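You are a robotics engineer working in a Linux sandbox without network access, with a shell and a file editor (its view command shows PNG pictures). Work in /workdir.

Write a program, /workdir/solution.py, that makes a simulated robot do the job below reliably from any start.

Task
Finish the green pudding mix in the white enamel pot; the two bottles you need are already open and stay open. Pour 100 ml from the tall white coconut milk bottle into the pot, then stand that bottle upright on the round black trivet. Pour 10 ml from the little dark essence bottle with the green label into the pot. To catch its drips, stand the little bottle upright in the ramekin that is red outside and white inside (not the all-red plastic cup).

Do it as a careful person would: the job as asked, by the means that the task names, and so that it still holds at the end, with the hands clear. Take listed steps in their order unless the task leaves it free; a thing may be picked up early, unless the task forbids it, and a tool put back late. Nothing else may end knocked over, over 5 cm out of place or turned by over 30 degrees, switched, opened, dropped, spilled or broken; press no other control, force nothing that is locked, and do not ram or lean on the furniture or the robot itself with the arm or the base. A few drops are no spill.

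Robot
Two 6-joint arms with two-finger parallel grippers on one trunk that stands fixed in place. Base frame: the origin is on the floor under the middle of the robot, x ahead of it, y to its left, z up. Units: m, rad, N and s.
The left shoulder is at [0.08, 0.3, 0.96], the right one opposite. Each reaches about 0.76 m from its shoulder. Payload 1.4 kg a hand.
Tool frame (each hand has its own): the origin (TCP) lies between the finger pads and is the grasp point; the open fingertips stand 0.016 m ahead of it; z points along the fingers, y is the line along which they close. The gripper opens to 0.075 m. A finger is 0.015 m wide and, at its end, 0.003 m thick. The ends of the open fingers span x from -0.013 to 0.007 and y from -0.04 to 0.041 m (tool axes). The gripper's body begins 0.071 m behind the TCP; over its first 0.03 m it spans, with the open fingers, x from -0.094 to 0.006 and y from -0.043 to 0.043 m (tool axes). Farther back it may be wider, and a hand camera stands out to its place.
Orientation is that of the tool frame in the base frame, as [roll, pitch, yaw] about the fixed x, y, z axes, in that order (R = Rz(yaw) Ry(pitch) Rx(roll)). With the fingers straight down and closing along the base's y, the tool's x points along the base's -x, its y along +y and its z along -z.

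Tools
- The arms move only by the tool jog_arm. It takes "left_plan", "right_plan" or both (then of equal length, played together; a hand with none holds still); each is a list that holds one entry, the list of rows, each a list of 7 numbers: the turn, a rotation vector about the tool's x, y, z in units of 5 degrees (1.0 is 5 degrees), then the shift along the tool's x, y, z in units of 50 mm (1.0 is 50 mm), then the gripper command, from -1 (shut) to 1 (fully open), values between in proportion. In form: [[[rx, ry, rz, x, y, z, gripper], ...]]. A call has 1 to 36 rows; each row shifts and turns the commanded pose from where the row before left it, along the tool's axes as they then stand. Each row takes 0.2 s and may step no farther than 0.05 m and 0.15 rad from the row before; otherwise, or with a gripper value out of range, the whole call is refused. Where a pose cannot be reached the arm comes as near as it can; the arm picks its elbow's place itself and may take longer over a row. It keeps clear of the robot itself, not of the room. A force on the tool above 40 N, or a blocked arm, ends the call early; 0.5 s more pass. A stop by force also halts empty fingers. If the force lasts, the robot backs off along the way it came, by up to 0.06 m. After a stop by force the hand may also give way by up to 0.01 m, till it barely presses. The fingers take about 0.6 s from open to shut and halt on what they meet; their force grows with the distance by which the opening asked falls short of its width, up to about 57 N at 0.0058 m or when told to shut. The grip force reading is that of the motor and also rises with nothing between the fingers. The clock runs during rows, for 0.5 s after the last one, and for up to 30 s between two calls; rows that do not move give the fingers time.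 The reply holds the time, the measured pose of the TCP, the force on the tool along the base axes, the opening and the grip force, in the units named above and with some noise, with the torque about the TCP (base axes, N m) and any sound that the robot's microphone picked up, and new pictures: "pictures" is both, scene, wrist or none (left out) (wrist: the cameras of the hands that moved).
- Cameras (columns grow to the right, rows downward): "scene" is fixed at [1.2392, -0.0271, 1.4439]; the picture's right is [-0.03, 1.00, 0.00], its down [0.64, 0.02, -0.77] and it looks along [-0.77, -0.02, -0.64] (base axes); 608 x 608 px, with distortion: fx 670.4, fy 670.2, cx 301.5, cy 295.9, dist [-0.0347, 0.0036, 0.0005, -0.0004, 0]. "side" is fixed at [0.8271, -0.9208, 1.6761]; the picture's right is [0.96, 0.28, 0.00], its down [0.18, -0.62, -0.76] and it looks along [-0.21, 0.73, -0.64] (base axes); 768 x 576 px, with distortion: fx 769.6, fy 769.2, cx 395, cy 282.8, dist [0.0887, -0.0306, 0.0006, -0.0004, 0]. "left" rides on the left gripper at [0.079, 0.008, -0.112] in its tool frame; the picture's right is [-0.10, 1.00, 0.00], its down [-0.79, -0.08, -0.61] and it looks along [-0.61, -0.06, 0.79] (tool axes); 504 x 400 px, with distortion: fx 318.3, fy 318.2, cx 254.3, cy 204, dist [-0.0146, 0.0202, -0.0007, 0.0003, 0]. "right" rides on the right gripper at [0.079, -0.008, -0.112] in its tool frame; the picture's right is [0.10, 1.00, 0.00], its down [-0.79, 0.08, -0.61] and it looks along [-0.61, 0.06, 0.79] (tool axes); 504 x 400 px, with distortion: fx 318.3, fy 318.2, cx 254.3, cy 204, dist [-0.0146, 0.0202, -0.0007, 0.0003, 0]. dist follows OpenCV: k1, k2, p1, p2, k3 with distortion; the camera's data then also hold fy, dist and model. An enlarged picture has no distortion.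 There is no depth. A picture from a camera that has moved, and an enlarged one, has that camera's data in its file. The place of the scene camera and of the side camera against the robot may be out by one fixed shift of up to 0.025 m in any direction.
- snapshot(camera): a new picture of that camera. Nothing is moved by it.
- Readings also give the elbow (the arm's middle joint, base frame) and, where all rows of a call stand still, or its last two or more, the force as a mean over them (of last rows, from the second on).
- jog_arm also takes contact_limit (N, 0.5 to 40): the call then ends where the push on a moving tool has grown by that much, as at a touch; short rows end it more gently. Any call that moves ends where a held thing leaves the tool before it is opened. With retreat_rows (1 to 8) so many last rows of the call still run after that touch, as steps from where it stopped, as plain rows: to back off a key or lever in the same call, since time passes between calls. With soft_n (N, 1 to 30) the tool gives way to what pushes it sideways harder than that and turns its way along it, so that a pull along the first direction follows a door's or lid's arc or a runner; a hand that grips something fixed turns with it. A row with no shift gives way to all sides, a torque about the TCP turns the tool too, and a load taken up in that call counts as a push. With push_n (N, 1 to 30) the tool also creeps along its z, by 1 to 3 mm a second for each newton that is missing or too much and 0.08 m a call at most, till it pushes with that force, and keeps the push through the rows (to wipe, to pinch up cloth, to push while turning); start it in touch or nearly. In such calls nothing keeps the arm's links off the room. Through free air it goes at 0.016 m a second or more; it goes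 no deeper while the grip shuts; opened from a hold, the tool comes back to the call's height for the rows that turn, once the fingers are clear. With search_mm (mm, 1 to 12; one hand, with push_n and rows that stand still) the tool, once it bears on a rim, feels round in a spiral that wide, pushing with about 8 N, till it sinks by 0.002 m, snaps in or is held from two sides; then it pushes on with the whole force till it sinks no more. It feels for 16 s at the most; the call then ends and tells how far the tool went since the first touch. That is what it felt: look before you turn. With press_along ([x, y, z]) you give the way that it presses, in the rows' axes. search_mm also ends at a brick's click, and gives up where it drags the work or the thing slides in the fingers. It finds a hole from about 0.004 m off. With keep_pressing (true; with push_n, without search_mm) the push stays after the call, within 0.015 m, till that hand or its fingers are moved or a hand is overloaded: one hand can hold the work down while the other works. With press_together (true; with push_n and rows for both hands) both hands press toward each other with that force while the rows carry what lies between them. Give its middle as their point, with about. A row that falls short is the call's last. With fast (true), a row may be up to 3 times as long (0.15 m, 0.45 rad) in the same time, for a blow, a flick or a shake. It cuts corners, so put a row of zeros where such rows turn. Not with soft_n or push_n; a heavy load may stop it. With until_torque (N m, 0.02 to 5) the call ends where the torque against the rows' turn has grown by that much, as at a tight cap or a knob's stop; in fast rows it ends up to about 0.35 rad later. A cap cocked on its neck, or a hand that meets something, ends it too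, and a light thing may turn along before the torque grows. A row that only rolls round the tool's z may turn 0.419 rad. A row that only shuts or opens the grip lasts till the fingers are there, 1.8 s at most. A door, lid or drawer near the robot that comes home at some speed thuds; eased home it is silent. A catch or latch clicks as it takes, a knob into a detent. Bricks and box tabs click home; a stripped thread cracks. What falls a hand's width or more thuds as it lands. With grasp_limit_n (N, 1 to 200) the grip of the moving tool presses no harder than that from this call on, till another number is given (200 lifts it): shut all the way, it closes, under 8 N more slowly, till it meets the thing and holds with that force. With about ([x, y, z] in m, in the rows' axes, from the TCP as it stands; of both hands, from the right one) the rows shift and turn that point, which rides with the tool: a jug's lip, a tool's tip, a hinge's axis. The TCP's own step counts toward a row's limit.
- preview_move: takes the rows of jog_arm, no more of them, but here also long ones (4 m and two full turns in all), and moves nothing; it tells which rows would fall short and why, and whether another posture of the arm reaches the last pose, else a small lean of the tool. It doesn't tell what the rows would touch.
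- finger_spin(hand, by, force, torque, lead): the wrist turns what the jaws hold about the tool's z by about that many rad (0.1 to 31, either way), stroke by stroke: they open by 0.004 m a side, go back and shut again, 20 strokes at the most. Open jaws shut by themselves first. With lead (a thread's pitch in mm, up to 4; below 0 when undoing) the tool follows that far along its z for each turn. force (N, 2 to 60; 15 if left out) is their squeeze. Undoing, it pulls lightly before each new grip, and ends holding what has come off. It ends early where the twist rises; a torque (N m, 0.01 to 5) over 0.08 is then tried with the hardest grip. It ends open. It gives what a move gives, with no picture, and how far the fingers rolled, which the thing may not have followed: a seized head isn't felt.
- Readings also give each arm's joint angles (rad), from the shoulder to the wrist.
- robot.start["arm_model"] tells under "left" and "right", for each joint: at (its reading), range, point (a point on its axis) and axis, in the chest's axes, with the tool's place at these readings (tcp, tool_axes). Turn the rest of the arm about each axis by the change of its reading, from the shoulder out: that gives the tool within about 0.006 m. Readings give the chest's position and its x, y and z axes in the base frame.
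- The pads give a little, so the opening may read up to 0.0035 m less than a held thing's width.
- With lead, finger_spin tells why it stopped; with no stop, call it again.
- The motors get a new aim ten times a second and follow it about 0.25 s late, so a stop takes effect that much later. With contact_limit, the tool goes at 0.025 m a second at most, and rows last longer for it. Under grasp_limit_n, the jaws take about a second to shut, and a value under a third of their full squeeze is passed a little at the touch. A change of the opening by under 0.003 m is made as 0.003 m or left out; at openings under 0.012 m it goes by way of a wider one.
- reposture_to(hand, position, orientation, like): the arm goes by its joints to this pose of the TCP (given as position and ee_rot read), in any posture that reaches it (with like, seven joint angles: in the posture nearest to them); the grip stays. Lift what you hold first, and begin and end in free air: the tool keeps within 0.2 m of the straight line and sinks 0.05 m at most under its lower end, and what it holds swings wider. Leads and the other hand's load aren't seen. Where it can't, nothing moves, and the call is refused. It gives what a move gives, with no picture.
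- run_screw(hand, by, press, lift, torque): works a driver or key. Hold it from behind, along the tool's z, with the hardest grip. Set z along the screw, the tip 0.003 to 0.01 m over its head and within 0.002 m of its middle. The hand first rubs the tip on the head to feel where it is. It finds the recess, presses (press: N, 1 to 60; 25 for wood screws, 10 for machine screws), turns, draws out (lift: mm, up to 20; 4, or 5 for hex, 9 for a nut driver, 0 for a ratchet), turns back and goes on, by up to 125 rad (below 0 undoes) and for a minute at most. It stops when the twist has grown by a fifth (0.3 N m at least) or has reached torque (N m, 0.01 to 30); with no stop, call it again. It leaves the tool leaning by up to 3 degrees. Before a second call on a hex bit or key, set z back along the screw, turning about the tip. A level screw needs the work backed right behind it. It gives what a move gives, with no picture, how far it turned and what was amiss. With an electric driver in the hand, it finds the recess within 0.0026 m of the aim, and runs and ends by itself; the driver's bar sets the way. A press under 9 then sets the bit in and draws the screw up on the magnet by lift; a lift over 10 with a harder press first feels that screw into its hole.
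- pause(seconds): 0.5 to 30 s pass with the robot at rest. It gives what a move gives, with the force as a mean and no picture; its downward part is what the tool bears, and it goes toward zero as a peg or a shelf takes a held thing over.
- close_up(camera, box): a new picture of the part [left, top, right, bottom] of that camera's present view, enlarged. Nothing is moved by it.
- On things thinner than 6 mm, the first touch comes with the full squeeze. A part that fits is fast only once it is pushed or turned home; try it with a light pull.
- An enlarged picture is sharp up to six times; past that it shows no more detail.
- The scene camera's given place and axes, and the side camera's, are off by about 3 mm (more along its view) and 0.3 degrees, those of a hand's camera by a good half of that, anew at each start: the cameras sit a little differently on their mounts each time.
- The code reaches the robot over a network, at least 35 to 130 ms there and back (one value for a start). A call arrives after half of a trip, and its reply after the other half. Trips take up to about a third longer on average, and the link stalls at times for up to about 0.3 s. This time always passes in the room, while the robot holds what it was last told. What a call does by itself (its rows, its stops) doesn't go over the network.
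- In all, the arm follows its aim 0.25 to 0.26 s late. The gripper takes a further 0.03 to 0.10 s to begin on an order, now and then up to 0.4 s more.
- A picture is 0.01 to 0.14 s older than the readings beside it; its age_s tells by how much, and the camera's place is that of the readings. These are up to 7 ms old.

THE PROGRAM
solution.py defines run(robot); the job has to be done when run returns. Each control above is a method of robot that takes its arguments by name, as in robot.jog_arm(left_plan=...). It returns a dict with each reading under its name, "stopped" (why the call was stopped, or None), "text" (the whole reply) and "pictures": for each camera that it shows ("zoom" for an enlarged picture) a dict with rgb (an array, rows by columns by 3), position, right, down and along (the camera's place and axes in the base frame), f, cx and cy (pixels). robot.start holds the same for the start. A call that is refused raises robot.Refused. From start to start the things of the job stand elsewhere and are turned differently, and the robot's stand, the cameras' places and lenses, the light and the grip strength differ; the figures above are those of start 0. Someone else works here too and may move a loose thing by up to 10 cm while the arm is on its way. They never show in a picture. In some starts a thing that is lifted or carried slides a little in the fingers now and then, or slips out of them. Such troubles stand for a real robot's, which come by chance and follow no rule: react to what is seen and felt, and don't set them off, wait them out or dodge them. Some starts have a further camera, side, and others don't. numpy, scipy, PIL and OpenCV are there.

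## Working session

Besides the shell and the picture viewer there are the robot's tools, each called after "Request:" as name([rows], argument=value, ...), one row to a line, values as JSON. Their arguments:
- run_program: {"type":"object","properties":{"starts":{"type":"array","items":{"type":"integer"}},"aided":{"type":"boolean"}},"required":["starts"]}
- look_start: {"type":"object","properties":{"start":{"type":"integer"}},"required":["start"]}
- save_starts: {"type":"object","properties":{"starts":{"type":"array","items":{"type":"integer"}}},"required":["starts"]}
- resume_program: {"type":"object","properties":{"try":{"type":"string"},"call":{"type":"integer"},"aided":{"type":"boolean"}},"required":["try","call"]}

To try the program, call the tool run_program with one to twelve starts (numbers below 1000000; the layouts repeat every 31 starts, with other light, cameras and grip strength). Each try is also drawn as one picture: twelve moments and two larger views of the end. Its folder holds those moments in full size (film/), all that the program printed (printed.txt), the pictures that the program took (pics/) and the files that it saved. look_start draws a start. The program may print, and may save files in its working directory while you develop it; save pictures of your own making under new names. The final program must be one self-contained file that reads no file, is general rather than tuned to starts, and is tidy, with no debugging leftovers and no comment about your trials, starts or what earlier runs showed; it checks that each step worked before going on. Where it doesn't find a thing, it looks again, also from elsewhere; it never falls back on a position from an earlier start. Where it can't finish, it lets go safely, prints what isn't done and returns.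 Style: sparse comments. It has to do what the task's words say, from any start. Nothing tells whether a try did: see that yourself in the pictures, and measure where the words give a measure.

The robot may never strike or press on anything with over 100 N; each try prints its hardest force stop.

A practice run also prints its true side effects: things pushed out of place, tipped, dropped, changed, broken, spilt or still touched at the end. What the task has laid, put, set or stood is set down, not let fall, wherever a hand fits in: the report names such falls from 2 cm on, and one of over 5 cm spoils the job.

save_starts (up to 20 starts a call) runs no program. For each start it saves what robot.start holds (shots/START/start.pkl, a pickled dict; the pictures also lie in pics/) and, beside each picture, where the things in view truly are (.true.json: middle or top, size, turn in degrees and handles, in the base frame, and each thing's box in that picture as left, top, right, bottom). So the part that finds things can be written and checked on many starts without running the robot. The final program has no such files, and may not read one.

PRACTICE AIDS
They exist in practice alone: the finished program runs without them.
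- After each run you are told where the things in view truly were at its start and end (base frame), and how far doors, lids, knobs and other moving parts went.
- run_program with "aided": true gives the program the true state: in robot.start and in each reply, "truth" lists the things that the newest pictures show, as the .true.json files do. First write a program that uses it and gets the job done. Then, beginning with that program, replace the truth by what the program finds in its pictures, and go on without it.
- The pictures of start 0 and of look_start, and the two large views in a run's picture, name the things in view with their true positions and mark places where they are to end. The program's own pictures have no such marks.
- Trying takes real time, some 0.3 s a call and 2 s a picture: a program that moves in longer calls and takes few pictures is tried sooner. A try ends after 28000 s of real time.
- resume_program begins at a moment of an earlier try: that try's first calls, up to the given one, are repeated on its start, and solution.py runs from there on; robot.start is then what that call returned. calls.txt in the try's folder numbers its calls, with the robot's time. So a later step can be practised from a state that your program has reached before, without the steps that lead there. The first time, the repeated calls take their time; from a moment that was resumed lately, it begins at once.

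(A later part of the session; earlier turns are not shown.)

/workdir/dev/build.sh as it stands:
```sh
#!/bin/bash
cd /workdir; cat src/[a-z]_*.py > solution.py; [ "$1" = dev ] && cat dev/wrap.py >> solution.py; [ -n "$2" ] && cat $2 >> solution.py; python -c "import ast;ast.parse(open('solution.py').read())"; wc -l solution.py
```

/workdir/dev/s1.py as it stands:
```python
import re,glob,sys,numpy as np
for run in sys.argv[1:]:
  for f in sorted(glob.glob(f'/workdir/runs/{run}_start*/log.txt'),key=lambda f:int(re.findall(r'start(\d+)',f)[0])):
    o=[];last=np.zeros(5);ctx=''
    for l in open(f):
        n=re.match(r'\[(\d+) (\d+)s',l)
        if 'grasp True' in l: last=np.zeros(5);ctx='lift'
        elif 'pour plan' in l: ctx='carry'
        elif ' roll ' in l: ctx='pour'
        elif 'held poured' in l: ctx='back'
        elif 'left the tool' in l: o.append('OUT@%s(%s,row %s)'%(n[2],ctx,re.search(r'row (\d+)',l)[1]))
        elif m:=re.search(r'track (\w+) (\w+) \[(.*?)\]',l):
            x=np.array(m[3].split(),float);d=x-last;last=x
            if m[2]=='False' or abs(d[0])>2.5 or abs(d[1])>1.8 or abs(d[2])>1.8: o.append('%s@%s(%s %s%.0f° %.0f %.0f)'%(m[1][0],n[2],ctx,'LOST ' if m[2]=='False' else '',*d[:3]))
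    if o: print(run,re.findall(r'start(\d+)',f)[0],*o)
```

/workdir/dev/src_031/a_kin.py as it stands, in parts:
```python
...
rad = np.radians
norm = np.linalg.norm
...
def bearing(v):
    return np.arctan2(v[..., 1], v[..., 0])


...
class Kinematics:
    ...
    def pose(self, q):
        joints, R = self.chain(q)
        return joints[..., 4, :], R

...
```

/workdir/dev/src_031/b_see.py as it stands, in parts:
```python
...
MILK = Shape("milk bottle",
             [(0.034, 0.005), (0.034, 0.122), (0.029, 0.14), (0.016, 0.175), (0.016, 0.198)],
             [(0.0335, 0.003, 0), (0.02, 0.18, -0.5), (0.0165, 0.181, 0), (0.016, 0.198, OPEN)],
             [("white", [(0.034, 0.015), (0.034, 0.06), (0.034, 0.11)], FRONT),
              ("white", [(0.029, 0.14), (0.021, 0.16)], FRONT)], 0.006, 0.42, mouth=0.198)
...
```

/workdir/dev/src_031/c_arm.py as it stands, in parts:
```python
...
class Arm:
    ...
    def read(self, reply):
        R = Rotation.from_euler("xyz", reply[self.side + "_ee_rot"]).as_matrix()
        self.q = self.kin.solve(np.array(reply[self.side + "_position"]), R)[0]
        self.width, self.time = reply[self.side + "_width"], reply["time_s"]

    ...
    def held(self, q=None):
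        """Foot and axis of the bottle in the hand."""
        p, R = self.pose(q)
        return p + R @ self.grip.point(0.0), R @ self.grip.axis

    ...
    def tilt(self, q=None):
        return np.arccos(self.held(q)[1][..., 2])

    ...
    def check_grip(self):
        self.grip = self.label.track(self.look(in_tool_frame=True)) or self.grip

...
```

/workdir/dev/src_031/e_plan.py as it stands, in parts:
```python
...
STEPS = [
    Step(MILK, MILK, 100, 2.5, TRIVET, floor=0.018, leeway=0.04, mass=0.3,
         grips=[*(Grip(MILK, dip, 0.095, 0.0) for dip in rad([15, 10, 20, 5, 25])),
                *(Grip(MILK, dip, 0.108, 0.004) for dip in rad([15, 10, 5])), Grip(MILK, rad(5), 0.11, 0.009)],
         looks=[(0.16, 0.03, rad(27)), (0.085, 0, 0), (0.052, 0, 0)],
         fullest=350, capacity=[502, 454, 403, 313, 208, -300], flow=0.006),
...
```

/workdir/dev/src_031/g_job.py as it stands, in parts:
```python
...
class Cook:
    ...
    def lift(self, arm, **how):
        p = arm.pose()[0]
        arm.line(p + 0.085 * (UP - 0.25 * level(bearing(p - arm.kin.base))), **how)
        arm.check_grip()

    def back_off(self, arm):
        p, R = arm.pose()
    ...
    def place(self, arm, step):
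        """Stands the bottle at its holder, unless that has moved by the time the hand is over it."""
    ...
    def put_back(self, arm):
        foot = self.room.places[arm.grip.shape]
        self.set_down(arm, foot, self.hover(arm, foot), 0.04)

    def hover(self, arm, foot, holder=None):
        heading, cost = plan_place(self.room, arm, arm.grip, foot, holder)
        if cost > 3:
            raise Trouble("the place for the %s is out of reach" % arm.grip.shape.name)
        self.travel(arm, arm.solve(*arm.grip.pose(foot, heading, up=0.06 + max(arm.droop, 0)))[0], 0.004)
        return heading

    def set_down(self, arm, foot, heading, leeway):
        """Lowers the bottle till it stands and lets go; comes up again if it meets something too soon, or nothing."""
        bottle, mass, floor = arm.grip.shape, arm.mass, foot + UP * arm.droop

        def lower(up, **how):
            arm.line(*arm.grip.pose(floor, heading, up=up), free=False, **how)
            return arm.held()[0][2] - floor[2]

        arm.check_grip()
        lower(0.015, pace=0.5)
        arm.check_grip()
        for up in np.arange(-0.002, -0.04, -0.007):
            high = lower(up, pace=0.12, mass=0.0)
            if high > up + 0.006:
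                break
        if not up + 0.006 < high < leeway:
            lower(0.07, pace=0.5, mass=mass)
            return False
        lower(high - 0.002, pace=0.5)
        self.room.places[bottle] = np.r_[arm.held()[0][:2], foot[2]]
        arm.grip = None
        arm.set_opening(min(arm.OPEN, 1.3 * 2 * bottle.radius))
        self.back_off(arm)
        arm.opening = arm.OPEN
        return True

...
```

View /workdir/runs/033_start204/film.png

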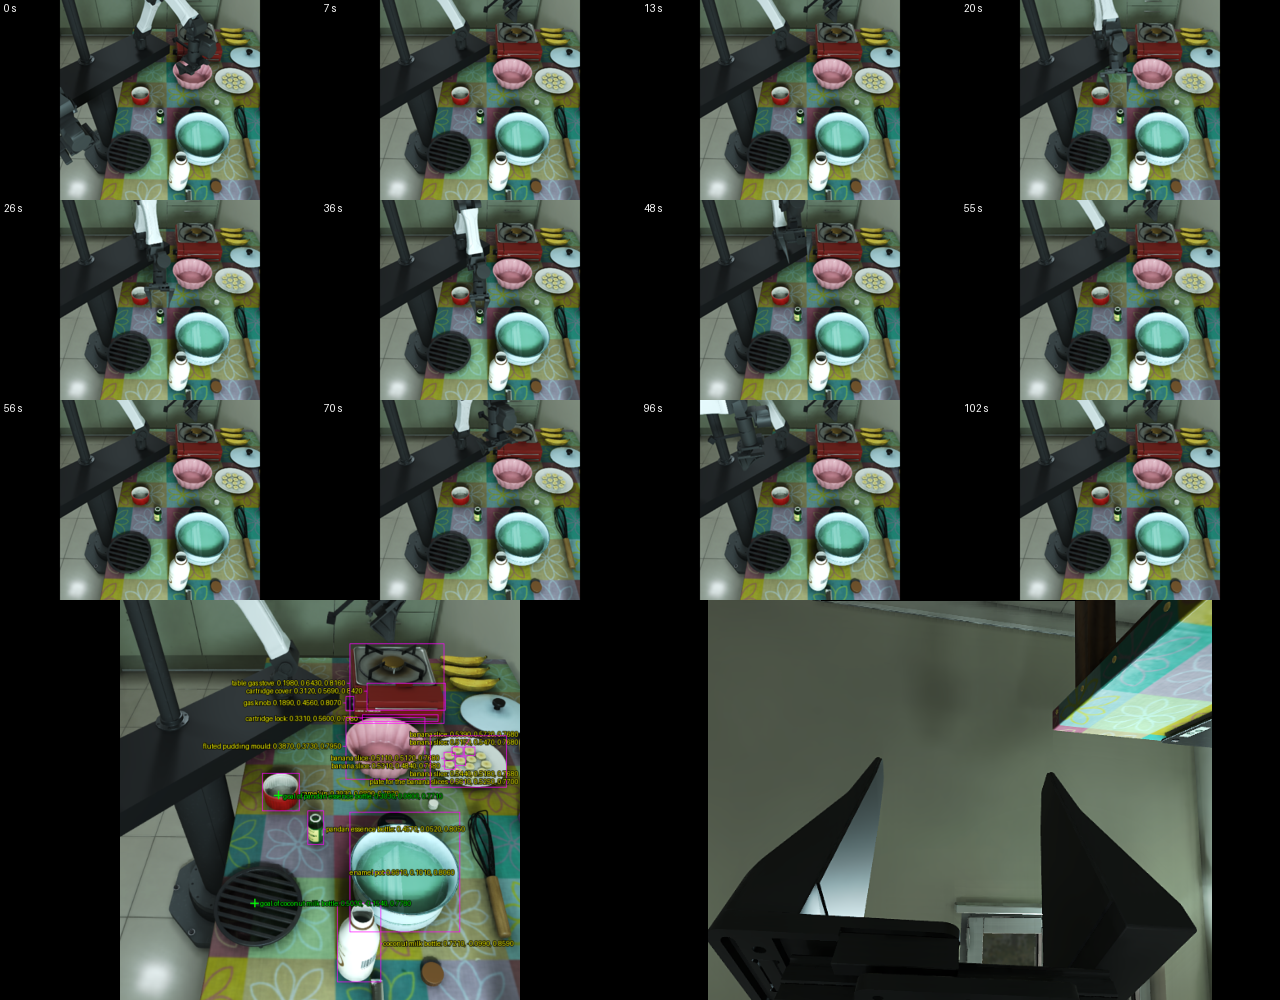

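```bash
cd /workdir && python - <<'E'
p='src/g_job.py';s=open(p).read()
old='''        foot = self.room.places[arm.grip.shape]
        self.set_down(arm, foot, self.hover(arm, foot), 0.04)
'''
new='''        """Stands the bottle where it came from, straight away if it still hangs over that place."""
        foot = self.room.places[arm.grip.shape]
        over = arm.tilt() < rad(30) and norm((arm.held()[0] - foot)[:2]) < 0.04
        self.set_down(arm, foot, bearing(arm.pose()[1][:, 2]) if over else self.hover(arm, foot), 0.04)
'''
assert old in s;s=s.replace(old,new)
old='''up=0.06 + max(arm.droop, 0)))[0], 0.004)
        return heading
'''
new='''up=0.06 + max(arm.droop, 0)))[0], 0.004)
        arm.check_grip()
        return heading
'''
assert old in s;s=s.replace(old,new)
old='''        arm.check_grip()
        lower(0.015, pace=0.5)
'''
new='''        lower(0.015, pace=0.5)
'''
assert old in s;s=s.replace(old,new)
open(p,'w').write(s)
E
cat > dev/x_ess.py <<'E'
_survey=Cook.survey
def survey(c):
    _survey(c);del STEPS[0]
    for d in c.doses.values():
        if d.step.bottle is MILK: d.poured=100
Cook.survey=survey
def _nopour(c,arm,dose,heed): dose.poured=10
Cook.pour=_nopour
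E
dev/build.sh dev dev/x_ess.py; grep -l 'left the tool' runs/*/log.txt | tr '\n' ' '
```

```text
1441 solution.py
runs/011_start0/log.txt runs/014_start1/log.txt runs/014_start10/log.txt runs/019_start11/log.txt runs/019_start18/log.txt runs/025_start22/log.txt runs/025_start24/log.txt runs/026_start39/log.txt runs/029_start55/log.txt runs/029_start64/log.txt runs/031_start91/log.txt runs/033_start204/log.txt 
```

Request:
run_program(starts=[204,0,91,55,64,39], aided=true)

```text
start 204: the program ran to its end; ended at 101 s after 79 calls; force stops 0; side effects: none; picture: runs/034_start204/film.png
truly, at the start (base frame, m): coconut milk bottle middle [0.721, -0.099, 0.859], turned -45.0 degrees; enamel pot middle [0.661, 0.101, 0.806], turned -47.0 degrees; trivet top [0.503, -0.154, 0.778], turned 31.0 degrees; pandan essence bottle middle [0.474, 0.052, 0.805], turned -2.0 degrees; ramekin middle [0.303, 0.08, 0.783], turned 86.0 degrees; fluted pudding mould middle [0.387, 0.373, 0.795], turned -45.0 degrees; trivet middle [0.503, -0.154, 0.769], turned 31.0 degrees; lid middle [0.587, 0.332, 0.767], turned -45.0 degrees; banana slice middle [0.531, 0.484, 0.768], turned -167.0 degrees; banana slice middle [0.511, 0.512, 0.768], turned -150.0 degrees; banana slice middle [0.565, 0.475, 0.768], turned -178.0 degrees; gas knob middle [0.189, 0.456, 0.807], turned to 0.0 degrees (shut 0.0, open 170.0); cartridge lock middle [0.331, 0.56, 0.798], slid to 0.0 (shut 0.0, open 0.01); cartridge cover middle [0.312, 0.569, 0.842], turned to -0.0 degrees (shut 0.0, open 120.0); banana slice middle [0.544, 0.518, 0.768], turned -141.0 degrees; banana slice middle [0.515, 0.547, 0.768], turned 125.0 degrees
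truly, at the end (base frame, m): coconut milk bottle middle [0.721, -0.099, 0.859], turned -45.0 degrees; enamel pot middle [0.661, 0.101, 0.806], turned -47.0 degrees; trivet top [0.503, -0.154, 0.778], turned 31.0 degrees; pandan essence bottle middle [0.3, 0.087, 0.813], turned 27.0 degrees; ramekin middle [0.303, 0.08, 0.783], turned 87.0 degrees; cartridge cover middle [0.312, 0.569, 0.842], turned to -0.0 degrees (shut 0.0, open 120.0); gas knob middle [0.189, 0.456, 0.807], turned to 0.0 degrees (shut 0.0, open 170.0); cartridge lock middle [0.331, 0.56, 0.798], slid to 0.0 (shut 0.0, open 0.01); fluted pudding mould middle [0.387, 0.373, 0.795], turned -45.0 degrees; table gas stove middle [0.198, 0.643, 0.816], turned -45.0 degrees; banana slice middle [0.511, 0.512, 0.768], turned -150.0 degrees; banana slice middle [0.515, 0.547, 0.768], turned 125.0 degrees; banana slice middle [0.531, 0.484, 0.768], turned -167.0 degrees; banana slice middle [0.544, 0.518, 0.768], turned -141.0 degrees; banana slice middle [0.539, 0.572, 0.768], turned 68.0 degrees; plate for the banana slices middle [0.561, 0.525, 0.77], turned -45.0 degrees
truly, parts that move: gas knob turns from 0 (shut) to 170 (open) degrees: 0 at the start, 0 to 0 on the way, 0 at the end; cartridge lock slides from 0 (shut) to 10 (open) mm: 0 at the start, 0 to 0 on the way, 0 at the end; cartridge cover turns from 0 (shut) to 120 (open) degrees: -0 at the start, -0 to -0 on the way, -0 at the end
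Measured: 10.0 of 10 ml poured from the essence bottle

start 0: the program ran to its end; ended at 66 s after 54 calls; force stops 0; side effects: none; picture: runs/034_start0/film.png
truly, at the start (base frame, m): coconut milk bottle middle [0.706, -0.119, 0.859], turned -64.0 degrees; enamel pot middle [0.722, 0.099, 0.806], turned -45.0 degrees; trivet top [0.63, -0.282, 0.778], turned 121.0 degrees; pandan essence bottle middle [0.375, 0.162, 0.805], turned 10.0 degrees; ramekin middle [0.477, -0.008, 0.783], turned -29.0 degrees; fluted pudding mould middle [0.423, 0.338, 0.795], turned -45.0 degrees; gas knob middle [0.224, 0.421, 0.807], turned to 0.0 degrees (shut 0.0, open 170.0); cartridge cover middle [0.347, 0.533, 0.842], turned to -0.0 degrees (shut 0.0, open 120.0); cartridge lock middle [0.366, 0.525, 0.798], slid to 0.0 (shut 0.0, open 0.01); trivet middle [0.63, -0.282, 0.769], turned 121.0 degrees; banana slice middle [0.567, 0.448, 0.768], turned -167.0 degrees; lid middle [0.622, 0.297, 0.767], turned -45.0 degrees; banana slice middle [0.547, 0.477, 0.768], turned -150.0 degrees; banana slice middle [0.601, 0.439, 0.768], turned -178.0 degrees; banana slice middle [0.58, 0.482, 0.768], turned -141.0 degrees; banana slice middle [0.55, 0.512, 0.768], turned 125.0 degrees
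truly, at the end (base frame, m): coconut milk bottle middle [0.706, -0.119, 0.859], turned -64.0 degrees; enamel pot middle [0.722, 0.099, 0.806], turned -45.0 degrees; trivet top [0.63, -0.282, 0.778], turned 121.0 degrees; pandan essence bottle middle [0.473, 0.002, 0.813], turned -9.0 degrees; ramekin middle [0.476, -0.008, 0.783], turned -28.0 degrees; cartridge cover middle [0.347, 0.533, 0.842], turned to -0.0 degrees (shut 0.0, open 120.0); gas knob middle [0.224, 0.421, 0.807], turned to 0.0 degrees (shut 0.0, open 170.0); cartridge lock middle [0.366, 0.525, 0.798], slid to 0.0 (shut 0.0, open 0.01); table gas stove middle [0.233, 0.608, 0.816], turned -45.0 degrees; fluted pudding mould middle [0.423, 0.338, 0.795], turned -45.0 degrees; banana slice middle [0.547, 0.477, 0.768], turned -150.0 degrees; banana slice middle [0.55, 0.512, 0.768], turned 125.0 degrees; banana slice middle [0.567, 0.448, 0.768], turned -167.0 degrees; banana slice middle [0.575, 0.536, 0.768], turned 68.0 degrees; banana slice middle [0.58, 0.482, 0.768], turned -141.0 degrees; plate for the banana slices middle [0.596, 0.49, 0.77], turned -45.0 degrees
truly, parts that move: gas knob turns from 0 (shut) to 170 (open) degrees: 0 at the start, 0 to 0 on the way, 0 at the end; cartridge cover turns from 0 (shut) to 120 (open) degrees: -0 at the start, -0 to -0 on the way, -0 at the end; cartridge lock slides from 0 (shut) to 10 (open) mm: 0 at the start, 0 to 0 on the way, 0 at the end
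Measured: 10.0 of 10 ml poured from the essence bottle

start 91: the program ran to its end; ended at 71 s after 60 calls; force stops 0; side effects: none; picture: runs/034_start91/film.png
truly, at the start (base frame, m): coconut milk bottle middle [0.47, -0.1, 0.859], turned -131.0 degrees; enamel pot middle [0.7, -0.121, 0.806], turned -135.0 degrees; trivet top [0.403, 0.042, 0.778], turned -142.0 degrees; pandan essence bottle middle [0.602, 0.046, 0.805], turned -148.0 degrees; ramekin middle [0.547, 0.257, 0.783], turned -103.0 degrees; ladle middle [0.36, -0.312, 0.802], turned -146.0 degrees; spoon middle [0.438, -0.368, 0.769], turned -135.0 degrees; lid middle [0.552, -0.269, 0.768], turned -135.0 degrees; measuring jug middle [0.535, -0.472, 0.832], turned -125.0 degrees; trivet middle [0.403, 0.042, 0.769], turned -142.0 degrees; kitchen scale middle [0.216, -0.548, 0.769], turned -135.0 degrees; kitchen scale tare button middle [0.116, -0.526, 0.779], slid to -0.0 (shut 0.0, open 0.002); whisk middle [0.82, -0.222, 0.784], turned -137.0 degrees
truly, at the end (base frame, m): coconut milk bottle middle [0.47, -0.1, 0.859], turned -131.0 degrees; enamel pot middle [0.7, -0.121, 0.806], turned -135.0 degrees; trivet top [0.403, 0.042, 0.778], turned -142.0 degrees; pandan essence bottle middle [0.551, 0.254, 0.813], turned -109.0 degrees; ramekin middle [0.547, 0.257, 0.783], turned -103.0 degrees; ladle middle [0.36, -0.312, 0.802], turned -146.0 degrees; kitchen scale middle [0.216, -0.548, 0.769], turned -135.0 degrees; kitchen scale tare button middle [0.116, -0.526, 0.779], slid to -0.0 (shut 0.0, open 0.002); spoon middle [0.438, -0.368, 0.769], turned -135.0 degrees; measuring jug middle [0.535, -0.472, 0.832], turned -125.0 degrees; dial middle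 [0.506, -0.675, 0.808], turned to 0.0 degrees (shut 0.0, open 355.0); kitchen timer middle [0.506, -0.675, 0.777], turned -135.0 degrees
truly, parts that move: kitchen scale tare button slides from 0 (shut) to 2 (open) mm: -0 at the start, -0 to -0 on the way, -0 at the end; dial turns from 0 (shut) to 355 (open) degrees: 0 at the start, 0 to 0 on the way, 0 at the end
Measured: 10.0 of 10 ml poured from the essence bottle

start 55: the program ran to its end; ended at 68 s after 52 calls; force stops 0; side effects: none; picture: runs/034_start55/film.png
truly, at the start (base frame, m): coconut milk bottle middle [0.686, -0.064, 0.859], turned -45.0 degrees; enamel pot middle [0.652, 0.17, 0.806], turned -45.0 degrees; trivet top [0.47, -0.101, 0.778], turned -58.0 degrees; pandan essence bottle middle [0.468, 0.099, 0.805], turned -122.0 degrees; ramekin middle [0.234, 0.08, 0.783], turned 46.0 degrees; fluted pudding mould middle [0.352, 0.409, 0.795], turned -45.0 degrees; lid middle [0.552, 0.368, 0.767], turned -45.0 degrees; trivet middle [0.47, -0.101, 0.769], turned -58.0 degrees; banana slice middle [0.496, 0.519, 0.768], turned -167.0 degrees; banana slice middle [0.53, 0.51, 0.768], turned -178.0 degrees; banana slice middle [0.476, 0.548, 0.768], turned -150.0 degrees; banana slice middle [0.509, 0.553, 0.768], turned -141.0 degrees; banana slice middle [0.561, 0.525, 0.768], turned 141.0 degrees; banana slice middle [0.54, 0.55, 0.768], turned -117.0 degrees; plate for the banana slices middle [0.525, 0.561, 0.77], turned -45.0 degrees; banana slice middle [0.479, 0.582, 0.768], turned 125.0 degrees
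truly, at the end (base frame, m): coconut milk bottle middle [0.686, -0.064, 0.859], turned -45.0 degrees; enamel pot middle [0.652, 0.17, 0.806], turned -45.0 degrees; trivet top [0.47, -0.101, 0.778], turned -58.0 degrees; pandan essence bottle middle [0.23, 0.082, 0.813], turned 144.0 degrees; ramekin middle [0.234, 0.08, 0.783], turned 46.0 degrees; cartridge cover middle [0.276, 0.604, 0.842], turned to -0.0 degrees (shut 0.0, open 120.0); gas knob middle [0.154, 0.492, 0.807], turned to 0.0 degrees (shut 0.0, open 170.0); cartridge lock middle [0.296, 0.596, 0.798], slid to 0.0 (shut 0.0, open 0.01); fluted pudding mould middle [0.352, 0.409, 0.795], turned -45.0 degrees; banana slice middle [0.476, 0.548, 0.768], turned -150.0 degrees; table gas stove middle [0.163, 0.679, 0.816], turned -45.0 degrees; banana slice middle [0.496, 0.519, 0.768], turned -167.0 degrees; banana slice middle [0.479, 0.582, 0.768], turned 125.0 degrees; banana slice middle [0.509, 0.553, 0.768], turned -141.0 degrees; banana slice middle [0.53, 0.51, 0.768], turned -178.0 degrees; banana slice middle [0.504, 0.607, 0.768], turned 68.0 degrees
truly, parts that move: cartridge cover turns from 0 (shut) to 120 (open) degrees: -0 at the start, -0 to -0 on the way, -0 at the end; gas knob turns from 0 (shut) to 170 (open) degrees: 0 at the start, 0 to 0 on the way, 0 at the end; cartridge lock slides from 0 (shut) to 10 (open) mm: 0 at the start, 0 to 0 on the way, 0 at the end
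Measured: 10.0 of 10 ml poured from the essence bottle

start 64: the program ran to its end; ended at 50 s after 48 calls; force stops 0; side effects: none; picture: runs/034_start64/film.png
truly, at the start (base frame, m): coconut milk bottle middle [0.757, -0.064, 0.859], turned -45.0 degrees; enamel pot middle [0.678, 0.172, 0.806], turned -34.0 degrees; trivet top [0.581, -0.134, 0.778], turned 150.0 degrees; pandan essence bottle middle [0.362, 0.086, 0.805], turned 113.0 degrees; ramekin middle [0.389, -0.035, 0.783], turned 59.0 degrees; fluted pudding mould middle [0.423, 0.409, 0.795], turned -45.0 degrees; lid middle [0.622, 0.368, 0.767], turned -45.0 degrees; trivet middle [0.581, -0.134, 0.769], turned 150.0 degrees; gas knob middle [0.224, 0.492, 0.807], turned to 0.0 degrees (shut 0.0, open 170.0); banana slice middle [0.567, 0.519, 0.768], turned -167.0 degrees; cartridge lock middle [0.366, 0.596, 0.798], slid to 0.0 (shut 0.0, open 0.01); cartridge cover middle [0.347, 0.604, 0.842], turned to -0.0 degrees (shut 0.0, open 120.0); banana slice middle [0.547, 0.548, 0.768], turned -150.0 degrees; banana slice middle [0.601, 0.51, 0.768], turned -178.0 degrees; banana slice middle [0.58, 0.553, 0.768], turned -141.0 degrees; banana slice middle [0.55, 0.582, 0.768], turned 125.0 degrees
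truly, at the end (base frame, m): coconut milk bottle middle [0.757, -0.064, 0.859], turned -45.0 degrees; enamel pot middle [0.678, 0.172, 0.806], turned -34.0 degrees; trivet top [0.581, -0.134, 0.778], turned 150.0 degrees; pandan essence bottle middle [0.375, -0.015, 0.814], turned 116.0 degrees; ramekin middle [0.389, -0.035, 0.783], turned 59.0 degrees; trivet middle [0.581, -0.134, 0.769], turned 150.0 degrees; fluted pudding mould middle [0.423, 0.409, 0.795], turned -45.0 degrees
truly, parts that move: gas knob turns from 0 (shut) to 170 (open) degrees: 0 at the start, 0 to 0 on the way, 0 at the end; cartridge lock slides from 0 (shut) to 10 (open) mm: 0 at the start, 0 to 0 on the way, 0 at the end; cartridge cover turns from 0 (shut) to 120 (open) degrees: -0 at the start, -0 to -0 on the way, -0 at the end
Measured: 10.0 of 10 ml poured from the essence bottle

start 39: the program ran to its end; ended at 66 s after 54 calls; force stops 0; side effects: none; picture: runs/034_start39/film.png
truly, at the start (base frame, m): coconut milk bottle middle [0.721, -0.099, 0.859], turned -45.0 degrees; enamel pot middle [0.687, 0.134, 0.806], turned -45.0 degrees; trivet top [0.52, -0.157, 0.778], turned -127.0 degrees; pandan essence bottle middle [0.349, 0.111, 0.805], turned -93.0 degrees; ramekin middle [0.441, 0.035, 0.783], turned 109.0 degrees; fluted pudding mould middle [0.387, 0.373, 0.795], turned -45.0 degrees; trivet middle [0.52, -0.157, 0.769], turned -127.0 degrees; lid middle [0.587, 0.332, 0.767], turned -45.0 degrees; banana slice middle [0.531, 0.484, 0.768], turned -167.0 degrees; banana slice middle [0.511, 0.512, 0.768], turned -150.0 degrees; banana slice middle [0.565, 0.475, 0.768], turned -178.0 degrees; gas knob middle [0.189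, 0.456, 0.807], turned to 0.0 degrees (shut 0.0, open 170.0); cartridge lock middle [0.331, 0.56, 0.798], slid to 0.0 (shut 0.0, open 0.01); cartridge cover middle [0.312, 0.569, 0.842], turned to -0.0 degrees (shut 0.0, open 120.0); banana slice middle [0.544, 0.518, 0.768], turned -141.0 degrees; banana slice middle [0.515, 0.547, 0.768], turned 125.0 degrees
truly, at the end (base frame, m): coconut milk bottle middle [0.721, -0.099, 0.859], turned -45.0 degrees; enamel pot middle [0.687, 0.134, 0.806], turned -45.0 degrees; trivet top [0.52, -0.157, 0.778], turned -127.0 degrees; pandan essence bottle middle [0.438, 0.03, 0.813], turned -79.0 degrees; ramekin middle [0.441, 0.035, 0.783], turned 109.0 degrees; cartridge cover middle [0.312, 0.569, 0.842], turned to -0.0 degrees (shut 0.0, open 120.0); gas knob middle [0.189, 0.456, 0.807], turned to 0.0 degrees (shut 0.0, open 170.0); cartridge lock middle [0.331, 0.56, 0.798], slid to 0.0 (shut 0.0, open 0.01); fluted pudding mould middle [0.387, 0.373, 0.795], turned -45.0 degrees; table gas stove middle [0.198, 0.643, 0.816], turned -45.0 degrees; banana slice middle [0.511, 0.512, 0.768], turned -150.0 degrees; banana slice middle [0.515, 0.547, 0.768], turned 125.0 degrees; banana slice middle [0.531, 0.484, 0.768], turned -167.0 degrees; banana slice middle [0.544, 0.518, 0.768], turned -141.0 degrees; banana slice middle [0.539, 0.572, 0.768], turned 68.0 degrees; plate for the banana slices middle [0.561, 0.525, 0.77], turned -45.0 degrees
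truly, parts that move: gas knob turns from 0 (shut) to 170 (open) degrees: 0 at the start, 0 to 0 on the way, 0 at the end; cartridge lock slides from 0 (shut) to 10 (open) mm: 0 at the start, 0 to 0 on the way, 0 at the end; cartridge cover turns from 0 (shut) to 120 (open) degrees: -0 at the start, -0 to -0 on the way, -0 at the end
Measured: 10.0 of 10 ml poured from the essence bottle
```

```bash
cd /workdir && for s in 204 64; do echo == $s; grep -E 'grasp|track|!!|PUT|set_down|stands|look|recover|refine|opening|held|align' runs/034_start$s/log.txt | cut -c1-170 | tail -42; done; python dev/s1.py 034; grep follow runs/034_start64/log.txt | tail -9 | cut -c1-200
```

```text
== 204
[14 7s p16] refine essence bottle err [ -1.  -11.7   0. ]
[18 22s p19] look essence bottle True score 0.63 tool [ 50.1  -3.7 160.3] err [ 2.7 -2.5 -2.5] bias [-3.  -0.4  2.5]
[18 22s p19] align essence bottle [ 2.7 -2.5 -2.5]
[21 27s p20] look essence bottle True score 0.53 tool [30.5  1.1 70.2] err [ 1.8 -0.1  0.9] bias [-3.  -0.7  3.2]
[23 30s p21] look essence bottle True score 0.56 tool [36.6 -2.9 27.8] err [-0.2 -1.2  0.6] bias [-2.2 -0.6  4. ]
[25 32s p22] look essence bottle True score 0.52 tool [34.  -0.4 28.2] err [-0.5 -1.   0.6] bias [-2.  -0.6  4.3]
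[25 32s p22] align essence bottle [-0.5 -1.   0.6]
[27 35s p22] opening 0.0 0.0333
[28 36s p23] grasp True (np.float64(33.2), array([37.2,  8.8]))
[29 36s p24] held grasp essence bottle centre err(tool) [-8.  -0.2 -4.9] tilt 0 0.1 w 0.0333
[30 39s p24] !! stopped in row 10 (left hand): the held thing left the tool; the commanded pose is now the measured one []
[31 41s p24] opening 0.075 0.075
[33 44s p24] recovered left
[39 44s p30] refine essence bottle err [-0.7 -0.4  0. ]
[44 59s p33] look essence bottle True score 0.54 tool [ 34.8  -1.4 157. ] err [-0.9  6.5  6.6] bias [-0.3  0.7  0.3]
[44 59s p33] align essence bottle [-0.9  6.5  6.6]
[46 62s p34] look essence bottle True score 0.50 tool [32.7  1.3 74.2] err [-2.   7.1  6.7] bias [-0.7  0.8 -0.3]
[48 65s p35] look essence bottle True score 0.49 tool [33.2  0.8 26.5] err [-3.3  6.7  8.3] bias [-0.9  0.6 -0.2]
[48 65s p35] align essence bottle [-3.3  6.7  8.3]
[50 68s p35] opening 0.0 0.0333
[51 69s p36] grasp True (np.float64(32.9), array([38.3,  6.3]))
[52 69s p37] held grasp essence bottle centre err(tool) [-0.3 -6.2 -2.7] tilt 0 0.0 w 0.0333
[54 73s p38] track esse True [ 0.1 -0.3  0.5  0.2 -0.2] match 0.97
[55 73s p39] held lifted essence bottle centre err(tool) [ 0.1 -4.4 -3. ] tilt 1 0.8 w 0.0333
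[59 73s p43] refine ramekin err [-5.8  7.8  0. ]
[62 78s p44] track esse True [ 0.   0.2  0.1 -0.2  0.3] match 0.95
[63 78s p45] held hover essence bottle centre err(tool) [ 2.3 -3.9 -4.9] tilt 0 0.4 w 0.0333
[67 82s p48] track esse True [ 0.   0.2 -0.4 -0.3  0.1] match 0.83
[71 89s p48] opening 0.045500000000000006 0.0453
[73 92s p48] set_down True droop 8.3
[74 93s p49] look top of the essence bottle True score 0.38 tool [ 52.1  -0.7 117.1] err [-0.6 -0.7  9.9] bias [ 0.2  0.4 -0.3]
[77 99s p51] stands True seen True true offset [-3.  7.  8.] tilt 0
[79 99s p53] stands True seen True true offset [-3.  7.  8.] tilt 0
== 64
[14 7s p16] refine essence bottle err [-9.5 11.9  0. ]
[18 24s p19] look essence bottle True score 0.57 tool [ 33.4  -6.7 166.7] err [-0.1 -2.8  5.9] bias [-0.8 -0.5  0.7]
[18 24s p19] align essence bottle [-0.1 -2.8  5.9]
[21 29s p20] look essence bottle True score 0.51 tool [32.2 -4.  78.3] err [ 3.7 -9.2  5.4] bias [-0.3 -1.3  1.6]
[23 32s p21] look essence bottle True score 0.49 tool [32.8 -1.3 29.7] err [  3.7 -11.7   5.8] bias [ 0.3 -1.7  2.2]
[23 32s p21] align essence bottle [  3.7 -11.7   5.8]
[25 35s p21] opening 0.0 0.0337
[26 36s p22] grasp True (np.float64(33.5), array([39.7,  6.9]))
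[27 36s p23] held grasp essence bottle centre err(tool) [  2.7   4.1 -11.7] tilt 0 0.0 w 0.0337
[29 40s p24] track esse True [ 0.  -0.3  0.2 -0.1 -0.1] match 1.00
[30 40s p25] held lifted essence bottle centre err(tool) [  1.8   2.4 -11.2] tilt 1 0.6 w 0.0337
[34 40s p29] refine ramekin err [  1.9 -11.5   0. ]
[35 43s p29] !! stopped in row 7 (left hand): the held thing left the tool; the commanded pose is now the measured one ['heard: thud']
[36 45s p29] opening 0.075 0.0745
[38 48s p29] recovered left
[46 48s p37] stands True seen True true offset [-14.  20.   5.] tilt 21
[48 48s p39] stands True seen True true offset [-14.  20.   5.] tilt 21
034 55 e@44(lift 0° -2 2)
034 64 OUT@43(lift,row 7)
034 91 e@44(lift 5° 1 -2)
034 204 OUT@39(lift,row 10)
[2 7s p4]   follow r {} lag 1.0 p [ 0.283 -0.486  1.05 ] err [ 0.4  0.7 -0.4] dq [ 0.1  0.5  0.6  0.3 -4.5  1.1] trim [-0.1 -0.5 -0.6 -0.3  4.5 -1.1] q3 2.05
[15 21s p16]   follow l {} lag 2.7 p [0.304 0.15  0.911] err [0.8 0.4 1.7] dq [-4.2 -3.3 -3.2  3.6 -4.7 -7.5] trim [ 2.1 -1.4  3.3 -0.4 -1.2  2.1] q3 2.52
[19 27s p19]   follow l {'pace': 0.7} lag 2.5 p [0.325 0.111 0.833] err [-3.8  0.3 -1.3] dq [ 3.4 -4.2 11.9 -5.3 -2.9  3.6] trim [-1.3  2.8 -8.6  4.9  1.7 -1.5] q3 2.84
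[20 28s p19]   follow l {} lag 1.9 p [0.33  0.111 0.835] err [ 2.  -0.   0.3] dq [-0.3  2.6 -8.5  7.7  6.7  2.7] trim [-1.3  0.2 -0.1 -2.8 -5.  -1.5] q3 2.82
[22 31s p20]   follow l {'pace': 0.7} lag 3.4 p [0.361 0.08  0.809] err [-0.4 -0.3  0.2] dq [-2.6  1.3  3.9 -9.5 -8.6 -0.3] trim [ 1.3 -1.1 -4.   6.7  3.6 -1.2] q3 2.67
[24 33s p21]   follow l {'pace': 0.4} lag 5.8 p [0.361 0.078 0.809] err [ 0.2  0.4 -0.7] dq [-0.7 -0.2 -5.5 13.4  1.4 -0. ] trim [ 2.  -1.   1.5 -6.7  2.2 -1.2] q3 2.65
[28 39s p23]   follow l {'pace': 0.3, 'mass': 0.08} lag 11.1 p [0.345 0.09  0.895] err [ 0.3 -0.6  0.3] dq [  0.6   0.2   5.1 -13.2  -0.9  -1.8] trim [ 2.  -1.1 -3.6  6.5  2.2 -1.2] q3 2.61
[37 46s p29]   follow l {'pace': 0.4} lag 3.3 p [ 0.361 -0.015  0.928] err [ 1.1 -1.6  2.5] dq [ 0.3  0.8 -9.   4.3 -1.3 -1.2] trim [ 2.  -3.2  3.9 -3.3  2.  -1.2] q3 2.25
[38 48s p29]   follow l {} lag 3.6 p [0.339 0.009 0.967] err [-0.3  1.1 -1.9] dq [-1.9 -0.1  5.8 -2.7 -1.5 -1.4] trim [ 3.8 -3.   3.9 -0.6  3.5 -1.2] q3 2.26
```

```bash
cd /workdir && for f in $(grep -l 'left the tool' runs/*/log.txt); do echo "== $f"; grep -n -B400 'left the tool' $f | grep -E 'grasp True|track|held|left the tool|follow' | tail -5 | cut -c1-150 | sed -e 's/ err .*//' -e 's/; the commanded pose is now the measured one//'; done
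```

```text
== runs/011_start0/log.txt
274-[191 220s p118]   follow r {} p [0.364 0.163 0.822]
276-[193 222s p119]   follow r {'pace': 0.4} p [0.362 0.163 0.822]
278-[194 224s p119] grasp True (np.float64(34.0), array([46.9,  7.7]))
279-[195 224s p120] held grasp essence bottle centre err(tool) [  4.9 -12.5  -4.9] tilt 0 0.3 w 0.0333
280:[196 225s p120] !! stopped in row 5 (right hand): the held thing left the tool []
== runs/014_start1/log.txt
164-[97 112s p61]   follow r {'pace': 0.4} p [ 0.656 -0.051  0.89 ]
165-[98 113s p61]   follow r {} p [ 0.655 -0.052  0.881]
167-[99 114s p61] grasp True (np.float64(15.0), array([113.8,   3. ]))
168-[100 114s p62] held grasp milk bottle centre err(tool) [ 4.8 -2.5  4.2] tilt 0 0.0 w 0.0653
169:[101 117s p62] !! stopped in row 9 (right hand): the held thing left the tool []
== runs/014_start10/log.txt
191-[134 157s p97]   follow l {'pace': 0.4} p [0.449 0.101 0.817]
192-[135 158s p97]   follow l {} p [0.452 0.101 0.823]
194-[136 159s p97] grasp True (np.float64(33.8), array([47.9,  7.6]))
195-[137 159s p98] held grasp essence bottle centre err(tool) [ 3.2  5.3 -3.1] tilt 1 0.3 w 0.0333
196:[138 162s p98] !! stopped in row 11 (left hand): the held thing left the tool []
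== runs/019_start11/log.txt
182-[130 144s p96]   follow l {'pace': 0.4} lag 5.0 p [0.543 0.058 0.822]
183-[131 145s p96]   follow l {} lag 7.6 p [0.544 0.057 0.823]
185-[133 148s p97] grasp True (np.float64(30.0), array([45.2,  7.9]))
186-[134 148s p98] held grasp essence bottle centre err(tool) [ 8.  10.  -2.9] tilt 0 0.1 w 0.0332
187:[135 151s p98] !! stopped in row 9 (left hand): the held thing left the tool []
== runs/019_start18/log.txt
180-[129 144s p94]   follow r {} lag 3.9 p [0.468 0.05  0.815]
183-[131 147s p95]   follow r {'pace': 0.4} lag 3.8 p [0.468 0.054 0.817]
185-[133 149s p96] grasp True (np.float64(29.8), array([48.4,  5.7]))
186-[134 149s p97] held grasp essence bottle centre err(tool) [-2.4 -5.9 -3.8] tilt 0 0.0 w 0.0334
187:[135 152s p97] !! stopped in row 10 (right hand): the held thing left the tool []
== runs/025_start22/log.txt
171-[103 148s p67]   follow r {'pace': 0.7} lag 7.9 p [0.354 0.192 0.793]
174-[105 150s p68]   follow r {'pace': 0.4} lag 6.4 p [0.353 0.193 0.794]
176-[107 153s p69] grasp True (np.float64(33.5), array([48.8,  6.4]))
177-[108 153s p70] held grasp essence bottle centre err(tool) [-14.7   6.  -29.7] tilt 0 0.1 w 0.0322
178:[109 155s p70] !! stopped in row 8 (right hand): the held thing left the tool []
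== runs/025_start24/log.txt
67-[39 39s p35]   follow r {'pace': 0.7} lag 6.0 p [ 0.632 -0.086  0.898]
70-[41 42s p36]   follow r {'pace': 0.4} lag 7.4 p [ 0.679 -0.062  0.885]
72-[43 44s p37] grasp True (np.float64(15.0), array([114.5,   1. ]))
73-[44 44s p38] held grasp milk bottle centre err(tool) [ 8.5 -3.   7. ] tilt 0 0.1 w 0.0664
74:[45 47s p38] !! stopped in row 9 (right hand): the held thing left the tool []
== runs/026_start39/log.txt
197-[143 160s p106] held grasp essence bottle centre err(tool) [-10.4  -2.4 -10. ] tilt 1 0.1 w 0.0334
198-[144 163s p106]   follow l {'pace': 0.3, 'mass': 0.08} lag 10.2 p [0.328 0.124 0.89 ]
199-[145 163s p107] track esse True [-0.6 -0.1  0.6 -0.5  0.8] match 0.98
201-[146 163s p108] held lifted essence bottle centre err(tool) [-9.7 -3.8 -8.8] tilt 1 0.6 w 0.0334
205:[149 167s p110] !! stopped in row 8 (left hand): the held thing left the tool ['heard: thud']
== runs/029_start55/log.txt
42-[21 28s p20]   follow r {'pace': 0.7} lag 6.9 p [ 0.647 -0.099  0.878]
45-[23 31s p21]   follow r {'pace': 0.4} lag 7.2 p [ 0.682 -0.064  0.863]
47-[25 34s p22] grasp True (np.float64(15.2), array([94.3, -0. ]))
48-[26 34s p23] held grasp milk bottle centre err(tool) [ 7.5 -3.1  4.6] tilt 0 0.2 w 0.0673
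49:[27 36s p23] !! stopped in row 11 (right hand): the held thing left the tool []
== runs/029_start64/log.txt
45-[24 31s p21]   follow r {'pace': 0.7} lag 8.3 p [ 0.702 -0.078  0.888]
48-[26 34s p22]   follow r {'pace': 0.4} lag 9.5 p [ 0.751 -0.062  0.875]
50-[28 36s p23] grasp True (np.float64(14.5), array([96.9, -1.3]))
51-[29 36s p24] held grasp milk bottle centre err(tool) [16.6 -4.7 10.7] tilt 0 0.0 w 0.067
52:[30 40s p24] !! stopped in row 8 (right hand): the held thing left the tool []
== runs/031_start91/log.txt
56-[26 32s p22]   follow r {'pace': 0.4} lag 4.1 p [ 0.48  -0.102  0.849]
57-[27 33s p22]   follow r {} lag 4.8 p [ 0.478 -0.101  0.844]
59-[29 35s p23] grasp True (np.float64(15.1), array([94.3, -0.6]))
60-[30 35s p24] held grasp milk bottle centre err(tool) [-8.5  3.7 -9.1] tilt 0 0.0 w 0.0666
61:[31 38s p24] !! stopped in row 8 (right hand): the held thing left the tool []
== runs/033_start204/log.txt
56-[30 36s p26] held grasp essence bottle centre err(tool) [-8.   0.1 -4.2] tilt 0 0.2 w 0.0333
57-[31 39s p26]   follow l {'pace': 0.3, 'mass': 0.08} lag 11.2 p [0.452 0.067 0.89 ]
58-[32 40s p27] track esse True [ 2.5 28.7 -1.2 -1.3  0.9] match 0.94
60-[33 40s p28] held lifted essence bottle centre err(tool) [-7.3 -2.2 -5.8] tilt 5 3.1 w 0.0312
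62:[34 43s p28] !! stopped in row 5 (left hand): the held thing left the tool []
== runs/034_start204/log.txt
46-[24 31s p21]   follow l {'pace': 0.7} lag 4.9 p [0.47  0.055 0.804]
49-[26 33s p22]   follow l {'pace': 0.4} lag 2.3 p [0.468 0.055 0.803]
51-[28 36s p23] grasp True (np.float64(33.2), array([37.2,  8.8]))
52-[29 36s p24] held grasp essence bottle centre err(tool) [-8.  -0.2 -4.9] tilt 0 0.1 w 0.0333
53:[30 39s p24] !! stopped in row 10 (left hand): the held thing left the tool []
== runs/034_start64/log.txt
50-[27 36s p23] held grasp essence bottle centre err(tool) [  2.7   4.1 -11.7] tilt 0 0.0 w 0.0337
51-[28 39s p23]   follow l {'pace': 0.3, 'mass': 0.08} lag 11.1 p [0.345 0.09  0.895]
52-[29 40s p24] track esse True [ 0.  -0.3  0.2 -0.1 -0.1] match 1.00
54-[30 40s p25] held lifted essence bottle centre err(tool) [  1.8   2.4 -11.2] tilt 1 0.6 w 0.0337
59:[35 43s p29] !! stopped in row 7 (left hand): the held thing left the tool ['heard: thud']
```

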